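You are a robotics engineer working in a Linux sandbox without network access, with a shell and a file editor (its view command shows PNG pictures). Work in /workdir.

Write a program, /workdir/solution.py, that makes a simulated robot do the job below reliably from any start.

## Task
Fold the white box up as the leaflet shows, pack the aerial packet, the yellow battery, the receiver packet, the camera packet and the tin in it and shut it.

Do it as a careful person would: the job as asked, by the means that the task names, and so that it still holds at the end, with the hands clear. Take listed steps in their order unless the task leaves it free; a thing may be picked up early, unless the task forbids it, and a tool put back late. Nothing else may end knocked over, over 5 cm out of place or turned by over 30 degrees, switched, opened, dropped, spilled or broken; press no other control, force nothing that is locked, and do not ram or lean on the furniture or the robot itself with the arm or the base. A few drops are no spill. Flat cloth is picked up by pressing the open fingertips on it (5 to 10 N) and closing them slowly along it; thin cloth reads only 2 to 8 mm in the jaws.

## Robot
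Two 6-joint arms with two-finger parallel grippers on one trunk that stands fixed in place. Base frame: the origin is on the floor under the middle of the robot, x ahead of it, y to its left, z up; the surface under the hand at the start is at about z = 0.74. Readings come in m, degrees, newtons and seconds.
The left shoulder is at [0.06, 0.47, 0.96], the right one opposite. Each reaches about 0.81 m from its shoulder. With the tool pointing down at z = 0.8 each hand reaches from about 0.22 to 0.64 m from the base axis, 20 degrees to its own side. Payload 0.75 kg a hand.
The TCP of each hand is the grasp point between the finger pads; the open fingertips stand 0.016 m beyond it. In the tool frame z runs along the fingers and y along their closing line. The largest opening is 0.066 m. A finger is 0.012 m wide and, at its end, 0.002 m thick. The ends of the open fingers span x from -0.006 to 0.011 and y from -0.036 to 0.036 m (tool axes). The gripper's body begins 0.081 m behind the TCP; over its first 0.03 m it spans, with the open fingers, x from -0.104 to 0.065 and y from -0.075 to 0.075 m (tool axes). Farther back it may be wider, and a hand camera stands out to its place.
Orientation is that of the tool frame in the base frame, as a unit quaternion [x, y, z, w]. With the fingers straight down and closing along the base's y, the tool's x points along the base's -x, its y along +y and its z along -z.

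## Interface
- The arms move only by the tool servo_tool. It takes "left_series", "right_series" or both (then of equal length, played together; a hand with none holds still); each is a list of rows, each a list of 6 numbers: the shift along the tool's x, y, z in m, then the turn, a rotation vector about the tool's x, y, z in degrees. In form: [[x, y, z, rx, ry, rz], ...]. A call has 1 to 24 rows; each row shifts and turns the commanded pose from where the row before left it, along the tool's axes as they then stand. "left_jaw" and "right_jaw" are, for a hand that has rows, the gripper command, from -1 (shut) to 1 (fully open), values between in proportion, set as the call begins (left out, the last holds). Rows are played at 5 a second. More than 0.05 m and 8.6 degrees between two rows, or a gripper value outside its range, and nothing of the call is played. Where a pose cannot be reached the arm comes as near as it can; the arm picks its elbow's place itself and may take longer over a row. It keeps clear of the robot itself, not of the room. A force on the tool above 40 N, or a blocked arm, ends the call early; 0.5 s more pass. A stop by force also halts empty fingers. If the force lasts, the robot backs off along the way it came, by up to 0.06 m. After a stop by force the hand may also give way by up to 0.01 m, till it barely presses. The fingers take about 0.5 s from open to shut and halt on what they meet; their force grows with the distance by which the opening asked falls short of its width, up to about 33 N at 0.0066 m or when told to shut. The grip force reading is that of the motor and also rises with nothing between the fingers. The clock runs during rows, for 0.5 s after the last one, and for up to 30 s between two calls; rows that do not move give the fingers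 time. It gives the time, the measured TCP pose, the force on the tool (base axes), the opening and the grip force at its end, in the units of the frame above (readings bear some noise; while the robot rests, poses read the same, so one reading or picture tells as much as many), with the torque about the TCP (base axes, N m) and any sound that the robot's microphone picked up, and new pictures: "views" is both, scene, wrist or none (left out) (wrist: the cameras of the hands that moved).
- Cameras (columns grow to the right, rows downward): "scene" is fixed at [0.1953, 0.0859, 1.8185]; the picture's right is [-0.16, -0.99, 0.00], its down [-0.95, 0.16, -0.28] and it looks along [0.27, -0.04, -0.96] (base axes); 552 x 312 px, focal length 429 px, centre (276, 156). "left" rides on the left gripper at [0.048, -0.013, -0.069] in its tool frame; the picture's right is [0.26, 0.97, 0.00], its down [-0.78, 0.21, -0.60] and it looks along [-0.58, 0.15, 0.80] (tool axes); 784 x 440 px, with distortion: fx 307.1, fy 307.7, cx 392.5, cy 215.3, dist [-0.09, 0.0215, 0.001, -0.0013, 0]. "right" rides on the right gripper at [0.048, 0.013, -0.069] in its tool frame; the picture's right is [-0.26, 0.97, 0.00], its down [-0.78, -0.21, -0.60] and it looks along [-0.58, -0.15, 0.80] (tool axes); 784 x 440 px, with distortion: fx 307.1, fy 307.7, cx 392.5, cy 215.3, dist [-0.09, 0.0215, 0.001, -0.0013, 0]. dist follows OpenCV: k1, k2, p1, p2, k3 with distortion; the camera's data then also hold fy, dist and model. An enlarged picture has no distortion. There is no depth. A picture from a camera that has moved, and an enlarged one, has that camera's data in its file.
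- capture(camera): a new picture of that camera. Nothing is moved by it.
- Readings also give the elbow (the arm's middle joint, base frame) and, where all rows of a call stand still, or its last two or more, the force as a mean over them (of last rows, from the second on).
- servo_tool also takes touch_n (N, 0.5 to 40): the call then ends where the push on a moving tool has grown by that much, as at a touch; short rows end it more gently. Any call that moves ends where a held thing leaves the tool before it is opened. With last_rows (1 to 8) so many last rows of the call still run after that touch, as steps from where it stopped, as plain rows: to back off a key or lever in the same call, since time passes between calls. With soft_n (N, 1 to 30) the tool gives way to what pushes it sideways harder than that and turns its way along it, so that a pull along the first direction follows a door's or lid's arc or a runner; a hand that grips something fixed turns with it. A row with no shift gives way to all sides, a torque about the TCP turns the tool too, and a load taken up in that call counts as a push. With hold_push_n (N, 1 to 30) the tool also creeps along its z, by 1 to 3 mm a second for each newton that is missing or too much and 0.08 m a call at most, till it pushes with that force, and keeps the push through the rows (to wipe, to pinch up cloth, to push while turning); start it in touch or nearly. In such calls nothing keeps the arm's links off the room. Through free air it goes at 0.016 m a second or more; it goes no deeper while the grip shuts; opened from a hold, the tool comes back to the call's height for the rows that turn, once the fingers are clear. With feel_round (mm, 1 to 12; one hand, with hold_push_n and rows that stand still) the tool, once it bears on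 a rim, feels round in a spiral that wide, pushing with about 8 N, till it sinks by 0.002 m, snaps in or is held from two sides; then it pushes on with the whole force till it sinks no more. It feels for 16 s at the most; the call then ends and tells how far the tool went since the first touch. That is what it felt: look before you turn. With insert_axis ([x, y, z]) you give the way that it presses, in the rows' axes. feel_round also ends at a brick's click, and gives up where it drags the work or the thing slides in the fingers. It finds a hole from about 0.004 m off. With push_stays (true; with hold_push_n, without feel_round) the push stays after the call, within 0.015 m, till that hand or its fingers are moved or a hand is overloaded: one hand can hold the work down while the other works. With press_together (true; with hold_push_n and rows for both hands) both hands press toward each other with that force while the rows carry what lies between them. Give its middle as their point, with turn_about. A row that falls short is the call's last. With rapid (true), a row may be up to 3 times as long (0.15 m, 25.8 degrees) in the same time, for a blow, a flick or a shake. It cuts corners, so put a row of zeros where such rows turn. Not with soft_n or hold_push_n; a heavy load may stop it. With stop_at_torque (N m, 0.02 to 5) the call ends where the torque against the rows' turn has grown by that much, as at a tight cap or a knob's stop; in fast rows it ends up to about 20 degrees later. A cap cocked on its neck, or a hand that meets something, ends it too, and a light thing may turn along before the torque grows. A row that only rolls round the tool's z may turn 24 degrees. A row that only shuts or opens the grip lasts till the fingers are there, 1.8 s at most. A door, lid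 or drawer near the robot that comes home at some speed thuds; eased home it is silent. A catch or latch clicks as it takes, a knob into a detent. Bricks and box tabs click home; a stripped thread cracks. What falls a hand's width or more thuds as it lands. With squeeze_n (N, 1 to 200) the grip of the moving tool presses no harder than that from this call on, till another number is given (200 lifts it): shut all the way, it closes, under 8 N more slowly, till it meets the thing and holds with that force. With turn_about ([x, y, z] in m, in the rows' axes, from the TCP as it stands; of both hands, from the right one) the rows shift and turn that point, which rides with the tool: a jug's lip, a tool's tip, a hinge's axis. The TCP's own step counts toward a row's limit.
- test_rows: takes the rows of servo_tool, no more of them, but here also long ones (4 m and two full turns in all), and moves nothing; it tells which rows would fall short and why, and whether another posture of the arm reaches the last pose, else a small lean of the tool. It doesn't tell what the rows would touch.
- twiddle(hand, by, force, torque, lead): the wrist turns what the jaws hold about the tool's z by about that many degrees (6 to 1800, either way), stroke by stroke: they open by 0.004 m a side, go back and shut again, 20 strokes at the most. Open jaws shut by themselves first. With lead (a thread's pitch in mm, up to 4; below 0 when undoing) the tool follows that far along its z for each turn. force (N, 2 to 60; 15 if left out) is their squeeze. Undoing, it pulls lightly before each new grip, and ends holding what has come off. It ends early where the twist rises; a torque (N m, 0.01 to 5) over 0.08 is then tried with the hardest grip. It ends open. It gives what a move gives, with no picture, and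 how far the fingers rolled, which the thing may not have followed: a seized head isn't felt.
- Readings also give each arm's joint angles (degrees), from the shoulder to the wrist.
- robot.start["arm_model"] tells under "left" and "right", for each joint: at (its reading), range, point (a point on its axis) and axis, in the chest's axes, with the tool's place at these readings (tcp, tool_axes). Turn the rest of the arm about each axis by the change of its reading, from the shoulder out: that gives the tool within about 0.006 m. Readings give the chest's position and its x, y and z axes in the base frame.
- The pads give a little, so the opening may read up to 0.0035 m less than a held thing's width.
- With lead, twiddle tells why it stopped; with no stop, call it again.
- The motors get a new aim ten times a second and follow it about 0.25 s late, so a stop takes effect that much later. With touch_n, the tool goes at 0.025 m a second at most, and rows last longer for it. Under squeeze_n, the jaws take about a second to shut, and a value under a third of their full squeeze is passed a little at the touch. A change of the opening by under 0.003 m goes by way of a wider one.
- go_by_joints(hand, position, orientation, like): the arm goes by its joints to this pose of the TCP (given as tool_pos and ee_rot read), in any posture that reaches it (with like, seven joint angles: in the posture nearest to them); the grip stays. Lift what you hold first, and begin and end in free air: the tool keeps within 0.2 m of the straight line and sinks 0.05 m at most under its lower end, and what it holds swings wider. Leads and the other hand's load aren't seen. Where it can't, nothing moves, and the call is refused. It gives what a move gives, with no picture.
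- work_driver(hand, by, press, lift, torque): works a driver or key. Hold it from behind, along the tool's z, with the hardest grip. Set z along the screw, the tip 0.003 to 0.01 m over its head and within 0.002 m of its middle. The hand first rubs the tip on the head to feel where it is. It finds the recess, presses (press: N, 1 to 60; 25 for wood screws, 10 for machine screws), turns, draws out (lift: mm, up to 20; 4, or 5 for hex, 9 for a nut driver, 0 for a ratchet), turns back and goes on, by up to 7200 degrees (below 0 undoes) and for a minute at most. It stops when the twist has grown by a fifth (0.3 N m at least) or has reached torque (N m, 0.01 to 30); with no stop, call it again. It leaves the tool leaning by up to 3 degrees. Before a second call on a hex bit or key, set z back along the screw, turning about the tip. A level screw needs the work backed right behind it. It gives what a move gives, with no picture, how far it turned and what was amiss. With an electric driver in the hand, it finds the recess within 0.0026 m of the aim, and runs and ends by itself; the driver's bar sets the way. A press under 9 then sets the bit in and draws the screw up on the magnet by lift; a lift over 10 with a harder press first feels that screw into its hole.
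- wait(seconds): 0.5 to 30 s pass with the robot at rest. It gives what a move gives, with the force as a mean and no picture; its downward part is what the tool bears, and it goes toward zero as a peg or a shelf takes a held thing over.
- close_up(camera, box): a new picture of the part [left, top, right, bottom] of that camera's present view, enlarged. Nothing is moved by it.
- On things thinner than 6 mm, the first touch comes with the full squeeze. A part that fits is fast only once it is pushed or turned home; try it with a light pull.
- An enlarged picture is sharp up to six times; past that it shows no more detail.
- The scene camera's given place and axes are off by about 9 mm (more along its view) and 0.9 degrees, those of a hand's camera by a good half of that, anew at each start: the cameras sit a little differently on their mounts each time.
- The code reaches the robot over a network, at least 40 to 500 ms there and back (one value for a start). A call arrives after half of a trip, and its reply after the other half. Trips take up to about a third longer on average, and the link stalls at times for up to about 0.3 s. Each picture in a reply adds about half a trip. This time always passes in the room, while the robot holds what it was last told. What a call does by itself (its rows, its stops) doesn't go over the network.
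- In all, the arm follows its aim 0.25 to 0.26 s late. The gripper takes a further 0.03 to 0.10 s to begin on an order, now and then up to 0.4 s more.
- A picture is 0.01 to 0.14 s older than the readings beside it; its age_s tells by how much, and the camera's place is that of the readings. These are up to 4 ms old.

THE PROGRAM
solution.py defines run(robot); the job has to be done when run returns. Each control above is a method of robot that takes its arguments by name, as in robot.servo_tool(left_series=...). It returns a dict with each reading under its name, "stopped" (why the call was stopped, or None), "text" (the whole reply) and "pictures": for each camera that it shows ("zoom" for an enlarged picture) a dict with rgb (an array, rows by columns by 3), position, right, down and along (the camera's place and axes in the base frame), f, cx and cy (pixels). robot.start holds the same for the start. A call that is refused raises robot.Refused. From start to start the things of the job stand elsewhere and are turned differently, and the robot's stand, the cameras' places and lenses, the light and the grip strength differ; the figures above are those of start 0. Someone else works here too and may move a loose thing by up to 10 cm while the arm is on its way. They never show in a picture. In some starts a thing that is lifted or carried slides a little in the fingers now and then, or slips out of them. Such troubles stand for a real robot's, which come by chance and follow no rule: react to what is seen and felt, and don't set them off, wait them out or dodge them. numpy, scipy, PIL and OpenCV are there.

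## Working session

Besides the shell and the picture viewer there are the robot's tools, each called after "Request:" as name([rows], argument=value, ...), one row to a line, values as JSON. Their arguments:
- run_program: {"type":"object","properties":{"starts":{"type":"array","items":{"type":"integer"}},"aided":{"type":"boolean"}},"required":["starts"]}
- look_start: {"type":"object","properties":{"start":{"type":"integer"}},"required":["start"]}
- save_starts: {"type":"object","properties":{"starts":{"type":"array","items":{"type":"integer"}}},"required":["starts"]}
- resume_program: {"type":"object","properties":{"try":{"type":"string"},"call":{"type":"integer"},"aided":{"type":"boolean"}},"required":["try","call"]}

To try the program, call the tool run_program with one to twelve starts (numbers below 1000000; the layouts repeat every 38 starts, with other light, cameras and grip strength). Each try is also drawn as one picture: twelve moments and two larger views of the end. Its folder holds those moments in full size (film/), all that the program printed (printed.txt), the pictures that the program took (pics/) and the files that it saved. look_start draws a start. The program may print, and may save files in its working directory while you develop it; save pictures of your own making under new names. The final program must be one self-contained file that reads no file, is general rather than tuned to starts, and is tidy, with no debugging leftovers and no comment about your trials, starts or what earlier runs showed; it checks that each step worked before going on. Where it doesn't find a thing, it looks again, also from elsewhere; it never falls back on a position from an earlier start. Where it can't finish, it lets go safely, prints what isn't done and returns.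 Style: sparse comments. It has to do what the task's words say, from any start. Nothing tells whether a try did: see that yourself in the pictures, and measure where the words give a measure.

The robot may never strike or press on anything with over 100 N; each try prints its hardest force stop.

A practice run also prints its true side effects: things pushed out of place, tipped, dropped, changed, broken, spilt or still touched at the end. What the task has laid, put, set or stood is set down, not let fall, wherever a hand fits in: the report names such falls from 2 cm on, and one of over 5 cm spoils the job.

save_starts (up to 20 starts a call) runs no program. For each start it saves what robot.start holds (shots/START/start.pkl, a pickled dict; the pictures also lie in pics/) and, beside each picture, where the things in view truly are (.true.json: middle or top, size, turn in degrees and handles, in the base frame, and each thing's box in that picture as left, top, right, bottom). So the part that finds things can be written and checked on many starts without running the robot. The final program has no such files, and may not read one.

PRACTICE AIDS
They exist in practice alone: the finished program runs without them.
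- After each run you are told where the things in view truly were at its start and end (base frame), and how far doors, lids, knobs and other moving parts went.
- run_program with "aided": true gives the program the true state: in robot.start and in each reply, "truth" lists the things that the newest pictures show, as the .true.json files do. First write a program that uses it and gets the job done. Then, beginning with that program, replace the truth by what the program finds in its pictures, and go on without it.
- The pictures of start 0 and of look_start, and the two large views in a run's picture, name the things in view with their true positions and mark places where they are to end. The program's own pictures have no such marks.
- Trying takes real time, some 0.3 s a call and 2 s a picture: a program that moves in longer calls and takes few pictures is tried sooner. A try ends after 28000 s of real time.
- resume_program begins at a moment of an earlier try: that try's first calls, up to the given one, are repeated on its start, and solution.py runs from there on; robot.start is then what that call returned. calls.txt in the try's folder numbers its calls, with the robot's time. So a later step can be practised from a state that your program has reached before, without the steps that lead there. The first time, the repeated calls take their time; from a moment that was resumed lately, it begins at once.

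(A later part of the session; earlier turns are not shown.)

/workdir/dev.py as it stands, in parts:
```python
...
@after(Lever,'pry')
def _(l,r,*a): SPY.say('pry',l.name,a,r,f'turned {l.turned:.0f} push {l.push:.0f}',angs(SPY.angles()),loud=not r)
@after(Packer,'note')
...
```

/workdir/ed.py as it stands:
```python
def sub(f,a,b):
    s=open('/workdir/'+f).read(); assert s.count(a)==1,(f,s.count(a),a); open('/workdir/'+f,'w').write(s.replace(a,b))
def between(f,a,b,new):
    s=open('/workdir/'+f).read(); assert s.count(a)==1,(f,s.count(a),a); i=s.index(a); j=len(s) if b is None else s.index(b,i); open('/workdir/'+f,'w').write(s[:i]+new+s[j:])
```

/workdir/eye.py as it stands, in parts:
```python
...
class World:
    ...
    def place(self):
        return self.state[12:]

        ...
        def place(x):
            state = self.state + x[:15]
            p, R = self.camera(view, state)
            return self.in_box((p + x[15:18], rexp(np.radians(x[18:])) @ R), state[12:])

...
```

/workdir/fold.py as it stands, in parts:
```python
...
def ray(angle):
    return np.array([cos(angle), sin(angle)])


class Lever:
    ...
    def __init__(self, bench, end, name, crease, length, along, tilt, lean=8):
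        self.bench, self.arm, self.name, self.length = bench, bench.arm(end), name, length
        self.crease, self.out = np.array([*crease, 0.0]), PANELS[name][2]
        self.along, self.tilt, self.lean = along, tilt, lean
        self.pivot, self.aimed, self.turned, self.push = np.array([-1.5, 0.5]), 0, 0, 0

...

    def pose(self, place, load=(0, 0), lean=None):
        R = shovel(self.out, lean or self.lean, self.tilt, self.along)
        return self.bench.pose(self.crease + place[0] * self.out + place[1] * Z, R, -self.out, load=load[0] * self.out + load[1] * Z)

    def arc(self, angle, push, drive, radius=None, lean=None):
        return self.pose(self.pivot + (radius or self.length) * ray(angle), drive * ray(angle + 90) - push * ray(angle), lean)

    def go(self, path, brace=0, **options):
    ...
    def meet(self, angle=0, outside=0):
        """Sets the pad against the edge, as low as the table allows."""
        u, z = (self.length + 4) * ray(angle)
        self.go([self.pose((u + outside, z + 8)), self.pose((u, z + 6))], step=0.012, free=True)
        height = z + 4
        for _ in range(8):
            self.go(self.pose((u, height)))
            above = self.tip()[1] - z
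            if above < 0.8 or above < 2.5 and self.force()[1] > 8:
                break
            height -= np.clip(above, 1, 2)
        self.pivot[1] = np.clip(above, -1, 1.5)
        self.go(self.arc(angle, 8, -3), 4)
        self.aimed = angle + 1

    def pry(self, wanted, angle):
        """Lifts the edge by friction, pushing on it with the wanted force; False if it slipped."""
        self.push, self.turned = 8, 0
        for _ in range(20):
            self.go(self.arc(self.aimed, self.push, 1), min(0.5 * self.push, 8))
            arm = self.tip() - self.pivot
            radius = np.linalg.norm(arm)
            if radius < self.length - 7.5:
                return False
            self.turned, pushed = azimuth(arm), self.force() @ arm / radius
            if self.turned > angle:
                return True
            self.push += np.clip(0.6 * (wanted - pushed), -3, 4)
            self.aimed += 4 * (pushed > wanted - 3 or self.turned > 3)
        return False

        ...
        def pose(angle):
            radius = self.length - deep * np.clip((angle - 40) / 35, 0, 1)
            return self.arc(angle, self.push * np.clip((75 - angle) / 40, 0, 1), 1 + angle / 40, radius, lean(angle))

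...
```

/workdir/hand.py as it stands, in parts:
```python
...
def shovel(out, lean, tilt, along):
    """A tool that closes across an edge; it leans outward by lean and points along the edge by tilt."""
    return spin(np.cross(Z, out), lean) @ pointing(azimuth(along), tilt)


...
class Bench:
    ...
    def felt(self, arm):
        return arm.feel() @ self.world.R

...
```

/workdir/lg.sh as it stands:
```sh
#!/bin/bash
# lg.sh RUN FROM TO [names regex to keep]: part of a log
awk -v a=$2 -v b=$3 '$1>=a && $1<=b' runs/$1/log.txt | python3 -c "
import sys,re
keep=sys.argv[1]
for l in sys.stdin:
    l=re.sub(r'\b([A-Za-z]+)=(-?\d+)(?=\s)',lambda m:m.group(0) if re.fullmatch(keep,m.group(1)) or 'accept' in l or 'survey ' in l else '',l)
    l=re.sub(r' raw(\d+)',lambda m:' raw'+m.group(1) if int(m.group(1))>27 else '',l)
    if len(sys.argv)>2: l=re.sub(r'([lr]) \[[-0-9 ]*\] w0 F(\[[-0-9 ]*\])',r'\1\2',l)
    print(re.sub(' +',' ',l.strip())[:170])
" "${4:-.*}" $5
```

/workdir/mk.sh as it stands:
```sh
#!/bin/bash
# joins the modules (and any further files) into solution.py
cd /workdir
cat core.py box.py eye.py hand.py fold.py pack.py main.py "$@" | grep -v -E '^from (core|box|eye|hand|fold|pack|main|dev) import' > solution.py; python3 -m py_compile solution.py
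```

```bash
cd /workdir && ./lg.sh 063_start36 645 730 'flap' | cut -c1-110 | head -80; echo; ./lg.sh 063_start4 190 206 'NS' | cut -c1-150; ./lg.sh 063_start15 70 81 'x' | cut -c1-150;  ./lg.sh 063_start18 42 54 'x' | cut -c1-150; ./lg.sh 063_start36 995 1008 'x' | cut -c1-150
```

```text
645 shot l survey/<genexpr>/top_view true
645 accept 0.77 98 place [404.7 -70.4 0.9] err [2.7 8.6 1.9] NW=92(92)
645 survey NW=92(92)
645 == fold the flap up
646 CK stage
647 CK ensure
649 r [-5 201 105] w0 F[-0 0 -3]
651 r [-17 207 8] w0 F[-4 -6 3]
652 r [-15 207 6] w0 F[-2 -2 16]
653 r [-15 207 7] w0 F[1 4 16]
654 r [-15 207 7] w0 F[3 8 22]
654 hold r [-15 207 7] down 23 [3 8 22]
656 l [27 298 38] w66 F[0 0 1] | r [-15 207 7] w0 F[3 7 22]
658 shot l fold_flap/fold/look true
658 accept 0.80 40 place [404.4 -69.1 0.6] err [0.4 7.9 1.6] flap=0(0)
659 l [30 293 14] w66 F[-3 2 3] | r [-16 205 7] w0 F[3 7 22]
660 l [29 296 12] w66 F[-0 0 2] | r [-16 205 7] w0 F[3 6 22]
661 l [29 296 10] w66 F[-3 2 2] | r [-16 205 7] w0 F[3 6 23]
662 l [29 295 9] w66 F[-5 3 5] | r [-16 205 7] w0 F[4 7 21]
663 l [29 290 8] w66 F[-4 11 3] | r [-15 205 7] w0 F[1 -2 21]
664 l [29 289 9] w66 F[-2 12 -2] | r [-16 205 7] w0 F[0 -5 28] raw28
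665 l [30 288 10] w66 F[-0 16 -5] | r [-15 205 7] w0 F[-3 -11 27] raw31 flap=1
666 l [30 288 10] w66 F[0 15 -6] | r [-15 205 7] w0 F[-2 -9 28] raw31 flap=1
667 l [30 288 10] w66 F[3 15 -6] | r [-15 205 7] w0 F[-3 -11 28] raw31 flap=1
668 l [29 288 12] w66 F[3 16 -8] | r [-16 205 7] w0 F[-3 -12 24] raw29 flap=4
669 l [30 288 13] w66 F[4 16 -8] | r [-15 205 7] w0 F[-1 -10 26] raw29 flap=6
670 l [30 288 16] w66 F[6 16 -9] | r [-15 205 7] w0 F[-4 -16 27] raw33 flap=10
671 l [30 287 17] w66 F[6 19 -10] | r [-15 205 7] w0 F[-5 -17 27] raw33 flap=11
672 l [30 287 18] w66 F[6 18 -10] | r [-15 205 7] w0 F[-5 -17 26] raw33 flap=13
673 l [17 263 25] w66 F[0 -1 -4] | r [-15 205 8] w0 F[-3 -11 23]
673 pry flap (17, 20) False turned 14 push 21
674 l [30 297 35] w66 F[2 -1 -3] | r [-16 206 8] w0 F[2 3 28] raw29
676 shot l fold_flap/fold/look true
676 accept 0.78 39 place [403.3 -69.7 0.3] err [0.3 7.3 1.3] flap=0(0)
677 l [29 296 17] w66 F[-3 2 2] | r [-16 206 7] w0 F[2 5 25]
678 l [29 295 12] w66 F[-4 2 2] | r [-16 206 7] w0 F[2 5 25]
679 l [30 294 11] w66 F[-3 2 2] | r [-16 206 7] w0 F[2 5 26]
680 l [31 294 9] w66 F[-2 1 2] | r [-16 206 7] w0 F[1 4 25]
681 l [31 294 9] w66 F[-1 -0 1] | r [-16 206 7] w0 F[3 5 25]
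682 l [29 289 9] w66 F[-3 12 3] | r [-15 205 7] w0 F[0 -3 26]
683 l [29 289 9] w66 F[-1 13 -5] | r [-15 205 7] w0 F[-1 -6 29] raw29
684 l [30 289 10] w66 F[-3 16 -5] | r [-15 205 7] w0 F[-1 -9 27] raw29 flap=1
685 l [30 289 10] w66 F[-1 17 -4] | r [-15 205 7] w0 F[-4 -11 28] raw32 flap=2
686 l [30 288 11] w66 F[3 19 -10] | r [-16 205 7] w0 F[-3 -14 26] raw31 flap=2
687 l [30 289 11] w66 F[5 18 -10] | r [-16 205 7] w0 F[-2 -12 25] raw28 flap=3
688 l [30 289 12] w66 F[6 20 -9] | r [-16 206 7] w0 F[-4 -16 27] raw33 flap=5
689 l [30 289 14] w66 F[5 19 -8] | r [-16 206 7] w0 F[-5 -15 26] raw33 flap=7
690 l [29 288 17] w66 F[4 16 -9] | r [-16 206 7] w0 F[-4 -16 28] raw34 flap=12
691 l [19 264 24] w66 F[0 -2 -6] | r [-16 205 6] w0 F[-1 -9 23]
691 pry flap (19, 20) False turned 13 push 20
692 l [28 297 34] w66 F[1 -0 -2] | r [-15 205 7] w0 F[2 4 26]
694 shot l fold_flap/fold/look true
694 accept 0.80 39 place [402.4 -69.9 0. ] err [0.4 8.1 1. ] flap=0(0)
695 l [30 294 17] w66 F[-3 1 2] | r [-15 205 7] w0 F[2 5 26]
696 l [29 295 12] w66 F[-0 0 2] | r [-15 205 7] w0 F[2 5 25]
697 l [30 296 11] w66 F[-5 2 2] | r [-15 205 7] w0 F[3 5 26]
698 l [30 295 9] w66 F[-3 2 2] | r [-15 205 7] w0 F[1 5 25]
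699 l [28 289 9] w66 F[-3 13 3] | r [-15 205 6] w0 F[1 -2 27]
700 l [29 289 10] w66 F[-2 11 -3] | r [-15 205 6] w0 F[1 -5 29] raw29 flap=1
701 l [29 289 10] w66 F[1 14 -5] | r [-15 205 6] w0 F[-2 -9 26] raw28 flap=1
702 l [29 289 10] w66 F[0 16 -5] | r [-15 205 6] w0 F[-3 -11 28] raw31 flap=1
703 l [29 289 10] w66 F[0 14 -6] | r [-15 205 6] w0 F[-3 -12 28] raw31 flap=2
704 l [29 289 11] w66 F[2 13 -7] | r [-15 205 6] w0 F[-4 -12 29] raw32 flap=2
705 l [29 288 14] w66 F[4 14 -9] | r [-16 205 6] w0 F[-4 -12 29] raw33 flap=7
706 l [29 288 15] w66 F[4 15 -8] | r [-15 205 7] w0 F[-4 -14 25] raw29 flap=9
707 l [29 288 17] w66 F[4 17 -9] | r [-15 206 7] w0 F[-3 -11 23] flap=11
708 l [29 288 19] w66 F[4 16 -7] | r [-15 206 8] w0 F[-2 -12 24] flap=14
709 l [19 266 26] w66 F[0 -1 -4] | r [-14 206 7] w0 F[-2 -10 23]
709 pry flap (15, 20) False turned 15 push 16
710 l [28 298 37] w66 F[-0 0 -3] | r [-15 206 7] w0 F[2 5 22]
712 shot l fold_flap/fold/look true
712 accept 0.80 39 place [402.3 -70.1 -0.2] err [0.3 7.9 1.8] flap=0(0)
713 l [30 294 18] w66 F[-3 1 2] | r [-15 206 7] w0 F[1 5 22]
714 l [30 294 13] w66 F[-3 2 1] | r [-15 206 7] w0 F[2 5 21]
715 l [28 295 10] w66 F[-0 0 1] | r [-15 206 7] w0 F[1 4 21]
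716 l [29 295 9] w66 F[-2 1 5] | r [-15 206 7] w0 F[2 6 20]
717 l [30 290 8] w66 F[-2 10 2] | r [-16 207 8] w0 F[2 1 23]
718 l [30 288 9] w66 F[-0 12 -2] | r [-16 206 7] w0 F[-1 -3 25]
719 l [30 288 10] w66 F[-1 16 -4] | r [-15 206 7] w0 F[-2 -10 26] raw29 flap=1
720 l [30 288 10] w66 F[1 19 -7] | r [-15 205 7] w0 F[-2 -13 26] raw28 flap=1

190 l [-0 23 6] w0 F[1 -1 24] | r [-121 -24 8] w66 F[1 0 2]
191 l [-0 23 6] w0 F[1 -1 25] | r [-120 -24 7] w66 F[-1 -3 8]
192 l [-0 23 6] w0 F[0 -1 25] | r [-120 -24 7] w66 F[-3 -7 13]
193 l [-1 24 6] w0 F[8 -6 16] | r [-116 -23 7] w66 F[-16 -6 8]
194 l [0 24 6] w0 F[8 -6 30] raw31 | r [-116 -23 7] w66 F[-14 -3 -4] NS=1
195 l [-1 24 6] w0 F[8 -4 20] | r [-116 -23 8] w66 F[-13 -0 -5] NS=1
196 l [0 25 6] w0 F[8 -5 29] raw30 | r [-115 -23 10] w66 F[-13 1 -5] NS=4
197 l [-1 25 5] w0 F[10 -2 27] raw29 | r [-115 -24 12] w66 F[-14 1 -4] NS=7
198 l [-0 24 6] w0 F[11 -4 27] raw29 | r [-115 -24 13] w66 F[-16 0 -4] NS=9
199 l [0 24 6] w0 F[8 -3 28] raw29 | r [-114 -24 15] w66 F[-14 1 -5] NS=11
200 l [0 24 6] w0 F[10 -3 29] raw30 | r [-113 -25 19] w66 F[-13 2 -5] NS=16
201 l [0 25 6] w0 F[13 -7 29] raw32 | r [-112 -25 23] w66 F[-15 2 -5] NS=20
202 !! stopped in row 1 (left hand): the force on the tool passed its limit at 40 N (the readings are from
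202 Trying again: stopped in row 1 (left hand): the force on the tool passed its limit at 40 N (the readings are from after the stop); the commanded p
70 shot l <genexpr>/transfer/close_look true
70 things rec [598 173]78 e[-7 5]0 | cam [671 138]68 e[-5 6]-0
72 l [283 176 79] w66 F[-1 1 1]
79 lower None miss [-1 2 -5] F [7 -4 -3] w66 at [599 173 764]
80 Trying again: the receiver packet was not gripped
44 shot l <genexpr>/transfer/close_look true
44 things cam [486 282]39 e[2 -4]-0
46 l [102 429 81] w66 F[-4 3 1]
52 lower None miss [1 0 -1] F [-5 2 2] w66 at [488 280 763]
53 Trying again: the camera packet was not gripped
995 CK pack_one
998 l [102 541 105] w66 F[-4 -0 1]
1000 shot l pack_one/transfer/close_look true
1000 things aer [518 442]141 e[-12 11]1
1002 l [111 508 79] w66 F[4 1 -2]
1007 lower None miss [-3 -1 -0] F [-3 1 3] w66 at [519 442 764]
1008 Trying again: the aerial packet was not gripped
```

```bash
cd /workdir && python3 - <<'E'
from ed import *
sub('fold.py',"self.pivot, self.aimed, self.turned, self.push = np.array([-1.5, 0.5]), 0, 0, 0","self.pivot, self.aimed, self.turned, self.push, self.give = np.array([-1.5, 0.5]), 0, 0, 0, 0")
sub('fold.py',"""    def pose(self, place, load=(0, 0), lean=None):
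        R = shovel(self.out, lean or self.lean, self.tilt, self.along)
        return self.bench.pose(self.crease + place[0] * self.out + place[1] * Z, R, -self.out, load=load[0] * self.out + load[1] * Z)

    def arc(self, angle, push, drive, radius=None, lean=None):
        return self.pose(self.pivot + (radius or self.length) * ray(angle), drive * ray(angle + 90) - push * ray(angle), lean)
""","""    def pose(self, place, load=(0, 0, 0), lean=None):
        R, axes = shovel(self.out, lean or self.lean, self.tilt, self.along), np.array([self.out, Z, self.along])
        return self.bench.pose(self.crease + place @ axes[:2], R, -self.out, load=load @ axes)

    def arc(self, angle, push, drive, radius=None, lean=None):
        load = np.r_[drive * ray(angle + 90) - push * ray(angle), self.give * min(1, push / 8)]
        return self.pose(self.pivot + (radius or self.length) * ray(angle), load, lean)
""")
sub('fold.py',"        self.pivot[1] = np.clip(above, -1, 1.5)\n","        self.pivot[1], self.give = np.clip(above, -1, 1.5), 0\n")
sub('fold.py','''        """Lifts the edge by friction, pushing on it with the wanted force; False if it slipped."""''','''        """Lifts the edge by friction, pushing on it with the wanted force and giving way along it; False if it slipped."""''')
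sub('fold.py',"""            self.push += np.clip(0.6 * (wanted - pushed), -3, 4)
""","""            self.push += np.clip(0.6 * (wanted - pushed), -3, 4)
            self.give = np.clip(self.give + 0.5 * self.bench.felt(self.arm) @ self.along, -10, 10)
""")
sub('dev.py',"push {l.push:.0f}'","push {l.push:.0f} give {l.give:.0f}'")
E
export OMP_NUM_THREADS=1; python3 mock.py 31 24 2>&1 | cut -c1-170; cat cfg.py; ./mk.sh dev.py
```

```text
  31: call 548 left ['singular [4 5 155 25 5 -32]'] ['pack_one:252', 'transfer:147', 'reach:103']
31 calls 745 time 1104 pictures 58 cpu 11 [] transfers 8
24 calls 721 time 1072 pictures 56 cpu 9 ['no truth for tin', 'no truth for tin'] transfers 7
CFG.update(stop=None,true_angles=False)
```

Request:
run_program(starts=[66,70,50,46,69,39,43,64,71,62,58,51], aided=true)

```text
start 66: the program ran to its end; ended at 68 s after 38 calls; force stops 0; side effects: none; picture: runs/064_start66/film.png
truly, at the start (base frame, m): white box middle [0.385, 0.031, 0.741], turned 26.0 degrees; aerial packet middle [0.695, 0.252, 0.751], turned -23.0 degrees; white box inside top [0.384, 0.032, 0.743], turned 26.0 degrees; yellow battery middle [0.336, -0.283, 0.75], turned 81.0 degrees; receiver packet middle [0.488, 0.345, 0.75], turned -115.0 degrees; camera packet middle [0.368, 0.457, 0.751], turned 69.0 degrees; tin middle [0.551, -0.391, 0.751], turned -18.0 degrees; white box inner wall middle [0.455, -0.113, 0.741], turned to -0.0 degrees (shut 90.0, open 0.0); white box wall top middle [0.443, -0.089, 0.741], turned to -0.0 degrees (shut 90.0, open 0.0); white box back wall middle [0.339, 0.126, 0.741], turned to -0.0 degrees (shut 90.0, open 0.0); white box front wall middle [0.431, -0.065, 0.741], turned to -0.0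 degrees (shut 90.0, open 0.0); white box right back ear middle [0.452, 0.18, 0.741], turned to 0.0 degrees (shut 90.0, open 0.0); white box left front ear middle [0.319, -0.121, 0.741], turned to -0.0 degrees (shut 90.0, open 0.0); white box lid middle [0.295, 0.217, 0.741], turned to -0.0 degrees (shut 90.0, open 0.0); white box right lid wing middle [0.398, 0.269, 0.741], turned to 0.0 degrees (shut 90.0, open 0.0); white box right side middle [0.498, 0.085, 0.741], turned to 0.0 degrees (shut 90.0, open 0.0)
truly, at the end (base frame, m): white box middle [0.385, 0.031, 0.741], turned 26.0 degrees; aerial packet middle [0.695, 0.252, 0.751], turned -23.0 degrees; white box inside top [0.384, 0.032, 0.743], turned 26.0 degrees; yellow battery middle [0.336, -0.283, 0.75], turned 81.0 degrees; receiver packet middle [0.488, 0.345, 0.75], turned -115.0 degrees; camera packet middle [0.368, 0.457, 0.751], turned 69.0 degrees; tin middle [0.551, -0.391, 0.751], turned -18.0 degrees; white box right lid wing middle [0.398, 0.269, 0.741], turned to 0.0 degrees (shut 90.0, open 0.0); white box lid middle [0.295, 0.217, 0.741], turned to -0.0 degrees (shut 90.0, open 0.0); white box lid flap middle [0.254, 0.303, 0.741], turned to 0.0 degrees (shut 90.0, open 0.0); white box right back ear middle [0.452, 0.18, 0.741], turned to 0.0 degrees (shut 90.0, open 0.0); white box back wall middle [0.339, 0.126, 0.741], turned to -0.0 degrees (shut 90.0, open 0.0); white box left front ear middle [0.319, -0.121, 0.741], turned to -0.0 degrees (shut 90.0, open 0.0); white box inner wall middle [0.455, -0.113, 0.741], turned to -0.0 degrees (shut 90.0, open 0.0); white box wall top middle [0.443, -0.089, 0.741], turned to -0.0 degrees (shut 90.0, open 0.0); white box left lid wing middle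 [0.19, 0.169, 0.741], turned to 0.0 degrees (shut 90.0, open 0.0)
truly, parts that move: white box inner wall turns from 90 (shut) to 0 (open) degrees: -0 at the start, -0 to -0 on the way, -0 at the end; white box wall top turns from 90 (shut) to 0 (open) degrees: -0 at the start, -0 to -0 on the way, -0 at the end; white box back wall turns from 90 (shut) to 0 (open) degrees: -0 at the start, -0 to -0 on the way, -0 at the end; white box front wall turns from 90 (shut) to 0 (open) degrees: -0 at the start, -0 to -0 on the way, -0 at the end; white box right back ear turns from 90 (shut) to 0 (open) degrees: 0 at the start, 0 to 0 on the way, 0 at the end; white box left front ear turns from 90 (shut) to 0 (open) degrees: -0 at the start, -0 to -0 on the way, -0 at the end; white box lid turns from 90 (shut) to 0 (open) degrees: -0 at the start, -0 to -0 on the way, -0 at the end; white box right lid wing turns from 90 (shut) to 0 (open) degrees: 0 at the start, 0 to 0 on the way, 0 at the end
  37 FAILED PicklingError("Can't pickle <class '<run_path>.View'>: import of module '<run_path>' failed") save:2127 < run:2225

start 70: the program ran to its end; ended at 80 s after 54 calls; force stops 0; side effects: none; picture: runs/064_start70/film.png
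truly, at the start (base frame, m): white box middle [0.351, -0.106, 0.741], turned 11.0 degrees; aerial packet middle [0.307, 0.334, 0.751], turned 102.0 degrees; white box inside top [0.351, -0.105, 0.743], turned 11.0 degrees; yellow battery middle [0.541, -0.366, 0.75], turned -165.0 degrees; receiver packet middle [0.472, 0.387, 0.75], turned 141.0 degrees; camera packet middle [0.439, 0.257, 0.751], turned -18.0 degrees; tin middle [0.447, -0.544, 0.751], turned 39.0 degrees; white box lid middle [0.31, 0.096, 0.741], turned to 0.0 degrees (shut 90.0, open 0.0); white box lid flap middle [0.291, 0.19, 0.741], turned to 0.0 degrees (shut 90.0, open 0.0); white box right lid wing middle [0.423, 0.122, 0.741], turned to 0.0 degrees (shut 90.0, open 0.0); white box back wall middle [0.33, -0.003, 0.741], turned to -0.0 degrees (shut 90.0, open 0.0); white box left lid wing middle [0.197, 0.076, 0.741], turned to 0.0 degrees (shut 90.0, open 0.0); white box right back ear middle [0.453, 0.022, 0.741], turned to 0.0 degrees (shut 90.0, open 0.0); white box left side middle [0.228, -0.131, 0.741], turned to 0.0 degrees (shut 90.0, open 0.0); white box left back ear middle [0.207, -0.028, 0.741], turned to 0.0 degrees (shut 90.0, open 0.0); white box left front ear middle [0.249, -0.236, 0.741], turned to -0.0 degrees (shut 90.0, open 0.0)
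truly, at the end (base frame, m): white box middle [0.351, -0.106, 0.741], turned 11.0 degrees; aerial packet middle [0.307, 0.334, 0.751], turned 102.0 degrees; white box inside top [0.351, -0.105, 0.743], turned 11.0 degrees; yellow battery middle [0.541, -0.366, 0.75], turned -165.0 degrees; receiver packet middle [0.472, 0.387, 0.75], turned 141.0 degrees; camera packet middle [0.439, 0.257, 0.751], turned -18.0 degrees; tin middle [0.447, -0.544, 0.751], turned 39.0 degrees; white box inner wall middle [0.383, -0.263, 0.741], turned to -0.0 degrees (shut 90.0, open 0.0); white box wall top middle [0.377, -0.237, 0.741], turned to -0.0 degrees (shut 90.0, open 0.0); white box front wall middle [0.372, -0.21, 0.741], turned to -0.0 degrees (shut 90.0, open 0.0); white box lid flap middle [0.291, 0.19, 0.741], turned to 0.0 degrees (shut 90.0, open 0.0); white box left front ear middle [0.249, -0.236, 0.741], turned to -0.0 degrees (shut 90.0, open 0.0); white box right front ear middle [0.495, -0.187, 0.741], turned to -0.0 degrees (shut 90.0, open 0.0); white box right lid wing middle [0.423, 0.122, 0.741], turned to 0.0 degrees (shut 90.0, open 0.0); white box lid middle [0.31, 0.096, 0.741], turned to 0.0 degrees (shut 90.0, open 0.0); white box left side middle [0.228, -0.131, 0.741], turned to 0.0 degrees (shut 90.0, open 0.0)
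truly, parts that move: white box lid turns from 90 (shut) to 0 (open) degrees: 0 at the start, 0 to 0 on the way, 0 at the end; white box lid flap turns from 90 (shut) to 0 (open) degrees: 0 at the start, 0 to 0 on the way, 0 at the end; white box right lid wing turns from 90 (shut) to 0 (open) degrees: 0 at the start, 0 to 0 on the way, 0 at the end; white box back wall turns from 90 (shut) to 0 (open) degrees: -0 at the start, -0 to -0 on the way, -0 at the end; white box left lid wing turns from 90 (shut) to 0 (open) degrees: 0 at the start, 0 to 0 on the way, 0 at the end; white box right back ear turns from 90 (shut) to 0 (open) degrees: 0 at the start, 0 to 0 on the way, 0 at the end; white box left side turns from 90 (shut) to 0 (open) degrees: 0 at the start, 0 to 0 on the way, 0 at the end; white box left back ear turns from 90 (shut) to 0 (open) degrees: 0 at the start, 0 to 0 on the way, 0 at the end
  53 FAILED PicklingError("Can't pickle <class '<run_path>.View'>: import of module '<run_path>' failed") save:2127 < run:2225

start 50: the program ran to its end; ended at 57 s after 42 calls; force stops 0; side effects: none; picture: runs/064_start50/film.png
truly, at the start (base frame, m): white box middle [0.401, -0.135, 0.741], turned 21.0 degrees; aerial packet middle [0.642, 0.19, 0.751], turned -4.0 degrees; white box inside top [0.401, -0.133, 0.743], turned 21.0 degrees; yellow battery middle [0.506, -0.478, 0.75], turned 127.0 degrees; receiver packet middle [0.517, 0.181, 0.75], turned 164.0 degrees; camera packet middle [0.292, 0.287, 0.751], turned -144.0 degrees; tin middle [0.42, -0.388, 0.751], turned -104.0 degrees; white box left front ear middle [0.323, -0.28, 0.741], turned to -0.0 degrees (shut 90.0, open 0.0); white box left side middle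 [0.284, -0.18, 0.741], turned to 0.0 degrees (shut 90.0, open 0.0); white box front wall middle [0.44, -0.233, 0.741], turned to -0.0 degrees (shut 90.0, open 0.0); white box lid middle [0.326, 0.058, 0.741], turned to 0.0 degrees (shut 90.0, open 0.0); white box wall top middle [0.45, -0.259, 0.741], turned to -0.0 degrees (shut 90.0, open 0.0); white box inner wall middle [0.46, -0.284, 0.741], turned to -0.0 degrees (shut 90.0, open 0.0); white box right lid wing middle [0.433, 0.102, 0.741], turned to 0.0 degrees (shut 90.0, open 0.0); white box lid flap middle [0.291, 0.147, 0.741], turned to 0.0 degrees (shut 90.0, open 0.0); white box back wall middle [0.363, -0.036, 0.741], turned to -0.0 degrees (shut 90.0, open 0.0)
truly, at the end (base frame, m): white box middle [0.401, -0.135, 0.741], turned 21.0 degrees; aerial packet middle [0.642, 0.19, 0.751], turned -4.0 degrees; white box inside top [0.401, -0.133, 0.743], turned 21.0 degrees; yellow battery middle [0.506, -0.478, 0.75], turned 127.0 degrees; receiver packet middle [0.517, 0.181, 0.75], turned 164.0 degrees; camera packet middle [0.292, 0.287, 0.751], turned -144.0 degrees; tin middle [0.42, -0.388, 0.751], turned -104.0 degrees; white box left front ear middle [0.323, -0.28, 0.741], turned to -0.0 degrees (shut 90.0, open 0.0); white box front wall middle [0.44, -0.233, 0.741], turned to -0.0 degrees (shut 90.0, open 0.0); white box wall top middle [0.45, -0.259, 0.741], turned to -0.0 degrees (shut 90.0, open 0.0); white box inner wall middle [0.46, -0.284, 0.741], turned to -0.0 degrees (shut 90.0, open 0.0); white box left side middle [0.284, -0.18, 0.741], turned to 0.0 degrees (shut 90.0, open 0.0); white box lid flap middle [0.291, 0.147, 0.741], turned to 0.0 degrees (shut 90.0, open 0.0);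 white box right lid wing middle [0.433, 0.102, 0.741], turned to 0.0 degrees (shut 90.0, open 0.0); white box right front ear middle [0.557, -0.189, 0.741], turned to -0.0 degrees (shut 90.0, open 0.0); white box lid middle [0.326, 0.058, 0.741], turned to 0.0 degrees (shut 90.0, open 0.0)
truly, parts that move: white box left front ear turns from 90 (shut) to 0 (open) degrees: -0 at the start, -0 to -0 on the way, -0 at the end; white box left side turns from 90 (shut) to 0 (open) degrees: 0 at the start, 0 to 0 on the way, 0 at the end; white box front wall turns from 90 (shut) to 0 (open) degrees: -0 at the start, -0 to -0 on the way, -0 at the end; white box lid turns from 90 (shut) to 0 (open) degrees: 0 at the start, 0 to 0 on the way, 0 at the end; white box wall top turns from 90 (shut) to 0 (open) degrees: -0 at the start, -0 to -0 on the way, -0 at the end; white box inner wall turns from 90 (shut) to 0 (open) degrees: -0 at the start, -0 to -0 on the way, -0 at the end; white box right lid wing turns from 90 (shut) to 0 (open) degrees: 0 at the start, 0 to 0 on the way, 0 at the end; white box lid flap turns from 90 (shut) to 0 (open) degrees: 0 at the start, 0 to 0 on the way, 0 at the end
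  41 FAILED PicklingError("Can't pickle <class '<run_path>.View'>: import of module '<run_path>' failed") save:2127 < run:2225

start 46: the program ran to its end; ended at 85 s after 49 calls; force stops 0; side effects: none; picture: runs/064_start46/film.png
truly, at the start (base frame, m): white box middle [0.374, -0.098, 0.741], turned -16.0 degrees; aerial packet middle [0.442, 0.296, 0.751], turned -117.0 degrees; white box inside top [0.374, -0.097, 0.743], turned -16.0 degrees; receiver packet middle [0.575, 0.346, 0.75], turned -71.0 degrees; camera packet middle [0.313, 0.27, 0.751], turned 172.0 degrees; tin middle [0.313, -0.468, 0.751], turned 117.0 degrees; white box right front ear middle [0.465, -0.236, 0.741], turned to -0.0 degrees (shut 90.0, open 0.0); white box front wall middle [0.345, -0.2, 0.741], turned to -0.0 degrees (shut 90.0, open 0.0); white box wall top middle [0.338, -0.227, 0.741], turned to -0.0 degrees (shut 90.0, open 0.0); white box inner wall middle [0.33, -0.253, 0.741], turned to -0.0 degrees (shut 90.0, open 0.0); white box right side middle [0.495, -0.133, 0.741], turned to 0.0 degrees (shut 90.0, open 0.0); white box left lid wing middle [0.319, 0.134, 0.741], turned to 0.0 degrees (shut 90.0, open 0.0); white box left back ear middle [0.281, 0.037, 0.741], turned to 0.0 degrees (shut 90.0, open 0.0); white box lid middle [0.43, 0.1, 0.741], turned to 0.0 degrees (shut 90.0, open 0.0); white box back wall middle [0.402, 0.003, 0.741], turned to -0.0 degrees (shut 90.0, open 0.0); white box lid flap middle [0.456, 0.193, 0.741], turned to 0.0 degrees (shut 90.0, open 0.0)
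truly, at the end (base frame, m): white box middle [0.374, -0.098, 0.741], turned -16.0 degrees; aerial packet middle [0.442, 0.296, 0.751], turned -117.0 degrees; white box inside top [0.374, -0.097, 0.743], turned -16.0 degrees; yellow battery middle [0.543, -0.446, 0.75], turned -152.0 degrees; receiver packet middle [0.575, 0.346, 0.75], turned -71.0 degrees; camera packet middle [0.313, 0.27, 0.751], turned 172.0 degrees; tin middle [0.313, -0.468, 0.751], turned 117.0 degrees; white box inner wall middle [0.33, -0.253, 0.741], turned to -0.0 degrees (shut 90.0, open 0.0); white box wall top middle [0.338, -0.227, 0.741], turned to -0.0 degrees (shut 90.0, open 0.0); white box front wall middle [0.345, -0.2, 0.741], turned to -0.0 degrees (shut 90.0, open 0.0); white box lid flap middle [0.456, 0.193, 0.741], turned to 0.0 degrees (shut 90.0, open 0.0); white box right front ear middle [0.465, -0.236, 0.741], turned to -0.0 degrees (shut 90.0, open 0.0); white box left lid wing middle [0.319, 0.134, 0.741], turned to 0.0 degrees (shut 90.0, open 0.0); white box left front ear middle [0.224, -0.168, 0.741], turned to -0.0 degrees (shut 90.0, open 0.0); white box lid middle [0.43, 0.1, 0.741], turned to 0.0 degrees (shut 90.0, open 0.0); white box right side middle [0.495, -0.133, 0.741], turned to 0.0 degrees (shut 90.0, open 0.0)
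truly, parts that move: white box right front ear turns from 90 (shut) to 0 (open) degrees: -0 at the start, -0 to -0 on the way, -0 at the end; white box front wall turns from 90 (shut) to 0 (open) degrees: -0 at the start, -0 to -0 on the way, -0 at the end; white box wall top turns from 90 (shut) to 0 (open) degrees: -0 at the start, -0 to -0 on the way, -0 at the end; white box inner wall turns from 90 (shut) to 0 (open) degrees: -0 at the start, -0 to -0 on the way, -0 at the end; white box right side turns from 90 (shut) to 0 (open) degrees: 0 at the start, 0 to 0 on the way, 0 at the end; white box left lid wing turns from 90 (shut) to 0 (open) degrees: 0 at the start, 0 to 0 on the way, 0 at the end; white box left back ear turns from 90 (shut) to 0 (open) degrees: 0 at the start, 0 to 0 on the way, 0 at the end; white box lid turns from 90 (shut) to 0 (open) degrees: 0 at the start, 0 to 0 on the way, 0 at the end
  48 FAILED PicklingError("Can't pickle <class '<run_path>.View'>: import of module '<run_path>' failed") save:2127 < run:2225

start 69: the program ran to its end; ended at 57 s after 42 calls; force stops 0; side effects: none; picture: runs/064_start69/film.png
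truly, at the start (base frame, m): white box middle [0.322, -0.138, 0.741], turned 11.0 degrees; aerial packet middle [0.302, 0.449, 0.751], turned -11.0 degrees; white box inside top [0.322, -0.137, 0.743], turned 11.0 degrees; yellow battery middle [0.504, -0.417, 0.75], turned 165.0 degrees; receiver packet middle [0.443, 0.185, 0.75], turned 58.0 degrees; camera packet middle [0.53, 0.22, 0.751], turned -149.0 degrees; tin middle [0.535, -0.273, 0.751], turned 83.0 degrees; white box front wall middle [0.343, -0.242, 0.741], turned to -0.0 degrees (shut 90.0, open 0.0); white box right side middle [0.446, -0.114, 0.741], turned to 0.0 degrees (shut 90.0, open 0.0); white box wall top middle [0.348, -0.269, 0.741], turned to -0.0 degrees (shut 90.0, open 0.0); white box right front ear middle [0.466, -0.219, 0.741], turned to -0.0 degrees (shut 90.0, open 0.0); white box inner wall middle [0.353, -0.295, 0.741], turned to -0.0 degrees (shut 90.0, open 0.0); white box back wall middle [0.302, -0.034, 0.741], turned to -0.0 degrees (shut 90.0, open 0.0); white box right back ear middle [0.425, -0.011, 0.741], turned to 0.0 degrees (shut 90.0, open 0.0); white box left side middle [0.199, -0.162, 0.741], turned to 0.0 degrees (shut 90.0, open 0.0); white box right lid wing middle [0.395, 0.089, 0.741], turned to 0.0 degrees (shut 90.0, open 0.0)
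truly, at the end (base frame, m): white box middle [0.322, -0.138, 0.741], turned 11.0 degrees; aerial packet middle [0.302, 0.449, 0.751], turned -11.0 degrees; white box inside top [0.322, -0.137, 0.743], turned 11.0 degrees; yellow battery middle [0.504, -0.417, 0.75], turned 165.0 degrees; receiver packet middle [0.443, 0.185, 0.75], turned 58.0 degrees; camera packet middle [0.53, 0.22, 0.751], turned -149.0 degrees; tin middle [0.535, -0.273, 0.751], turned 83.0 degrees; white box wall top middle [0.348, -0.269, 0.741], turned to -0.0 degrees (shut 90.0, open 0.0); white box inner wall middle [0.353, -0.295, 0.741], turned to -0.0 degrees (shut 90.0, open 0.0); white box front wall middle [0.343, -0.242, 0.741], turned to -0.0 degrees (shut 90.0, open 0.0); white box right front ear middle [0.466, -0.219, 0.741], turned to -0.0 degrees (shut 90.0, open 0.0); white box left front ear middle [0.22, -0.268, 0.741], turned to -0.0 degrees (shut 90.0, open 0.0); white box lid flap middle [0.264, 0.159, 0.741], turned to 0.0 degrees (shut 90.0, open 0.0); white box right side middle [0.446, -0.114, 0.741], turned to 0.0 degrees (shut 90.0, open 0.0); white box right lid wing middle [0.395, 0.089, 0.741], turned to 0.0 degrees (shut 90.0, open 0.0); white box left side middle [0.199, -0.162, 0.741], turned to 0.0 degrees (shut 90.0, open 0.0)
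truly, parts that move: white box front wall turns from 90 (shut) to 0 (open) degrees: -0 at the start, -0 to -0 on the way, -0 at the end; white box right side turns from 90 (shut) to 0 (open) degrees: 0 at the start, 0 to 0 on the way, 0 at the end; white box wall top turns from 90 (shut) to 0 (open) degrees: -0 at the start, -0 to -0 on the way, -0 at the end; white box right front ear turns from 90 (shut) to 0 (open) degrees: -0 at the start, -0 to -0 on the way, -0 at the end; white box inner wall turns from 90 (shut) to 0 (open) degrees: -0 at the start, -0 to -0 on the way, -0 at the end; white box back wall turns from 90 (shut) to 0 (open) degrees: -0 at the start, -0 to -0 on the way, -0 at the end; white box right back ear turns from 90 (shut) to 0 (open) degrees: 0 at the start, 0 to 0 on the way, 0 at the end; white box left side turns from 90 (shut) to 0 (open) degrees: 0 at the start, 0 to 0 on the way, 0 at the end
  41 FAILED PicklingError("Can't pickle <class '<run_path>.View'>: import of module '<run_path>' failed") save:2127 < run:2225

start 39: the program ran to its end; ended at 279 s after 217 calls; force stops 0; side effects: none; picture: runs/064_start39/film.png
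truly, at the start (base frame, m): white box middle [0.346, -0.079, 0.741], turned 25.0 degrees; aerial packet middle [0.379, 0.455, 0.751], turned 0.0 degrees; white box inside top [0.345, -0.078, 0.743], turned 25.0 degrees; yellow battery middle [0.522, -0.29, 0.75], turned 83.0 degrees; receiver packet middle [0.281, 0.438, 0.75], turned 110.0 degrees; camera packet middle [0.395, 0.263, 0.751], turned 1.0 degrees; tin middle [0.373, -0.332, 0.751], turned -180.0 degrees; white box right lid wing middle [0.362, 0.159, 0.741], turned to 0.0 degrees (shut 90.0, open 0.0); white box left side middle [0.232, -0.132, 0.741], turned to 0.0 degrees (shut 90.0, open 0.0); white box lid flap middle [0.218, 0.195, 0.741], turned to 0.0 degrees (shut 90.0, open 0.0); white box left back ear middle [0.188, -0.037, 0.741], turned to 0.0 degrees (shut 90.0, open 0.0); white box back wall middle [0.301, 0.017, 0.741], turned to -0.0 degrees (shut 90.0, open 0.0); white box lid middle [0.259, 0.108, 0.741], turned to 0.0 degrees (shut 90.0, open 0.0); white box right back ear middle [0.415, 0.069, 0.741], turned to 0.0 degrees (shut 90.0, open 0.0); white box left front ear middle [0.277, -0.23, 0.741], turned to -0.0 degrees (shut 90.0, open 0.0); white box front wall middle [0.39, -0.175, 0.741], turned to -0.0 degrees (shut 90.0, open 0.0)
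truly, at the end (base frame, m): white box middle [0.346, -0.079, 0.741], turned 25.0 degrees; aerial packet middle [0.379, 0.455, 0.751], turned 0.0 degrees; white box inside top [0.345, -0.078, 0.743], turned 25.0 degrees; yellow battery middle [0.522, -0.29, 0.75], turned 83.0 degrees; receiver packet middle [0.281, 0.438, 0.75], turned 110.0 degrees; camera packet middle [0.395, 0.263, 0.751], turned 1.0 degrees; tin middle [0.373, -0.332, 0.751], turned -180.0 degrees; white box inner wall middle [0.413, -0.224, 0.741], turned to -0.0 degrees (shut 90.0, open 0.0); white box wall top middle [0.402, -0.2, 0.741], turned to -0.0 degrees (shut 90.0, open 0.0); white box left front ear middle [0.277, -0.23, 0.741], turned to -0.0 degrees (shut 90.0, open 0.0); white box right lid wing middle [0.362, 0.159, 0.741], turned to 0.0 degrees (shut 90.0, open 0.0); white box front wall middle [0.39, -0.175, 0.741], turned to -0.0 degrees (shut 90.0, open 0.0); white box lid flap middle [0.218, 0.195, 0.741], turned to 0.0 degrees (shut 90.0, open 0.0); white box left side middle [0.232, -0.132, 0.741], turned to 0.0 degrees (shut 90.0, open 0.0); white box lid middle [0.259, 0.108, 0.741], turned to 0.0 degrees (shut 90.0, open 0.0); white box right back ear middle [0.415, 0.069, 0.741], turned to 0.0 degrees (shut 90.0, open 0.0)
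truly, parts that move: white box right lid wing turns from 90 (shut) to 0 (open) degrees: 0 at the start, 0 to 0 on the way, 0 at the end; white box left side turns from 90 (shut) to 0 (open) degrees: 0 at the start, 0 to 0 on the way, 0 at the end; white box lid flap turns from 90 (shut) to 0 (open) degrees: 0 at the start, 0 to 0 on the way, 0 at the end; white box left back ear turns from 90 (shut) to 0 (open) degrees: 0 at the start, 0 to 0 on the way, 0 at the end; white box back wall turns from 90 (shut) to 0 (open) degrees: -0 at the start, -0 to -0 on the way, -0 at the end; white box lid turns from 90 (shut) to 0 (open) degrees: 0 at the start, 0 to 0 on the way, 0 at the end; white box right back ear turns from 90 (shut) to 0 (open) degrees: 0 at the start, 0 to 0 on the way, 0 at the end; white box left front ear turns from 90 (shut) to 0 (open) degrees: -0 at the start, -0 to -0 on the way, -0 at the end
 216 FAILED Trouble('not found: receiver packet') search:1733 < insist:1112 < find:2002 < run:2226

start 43: the program ran to its end; ended at 70 s after 46 calls; force stops 0; side effects: none; picture: runs/064_start43/film.png
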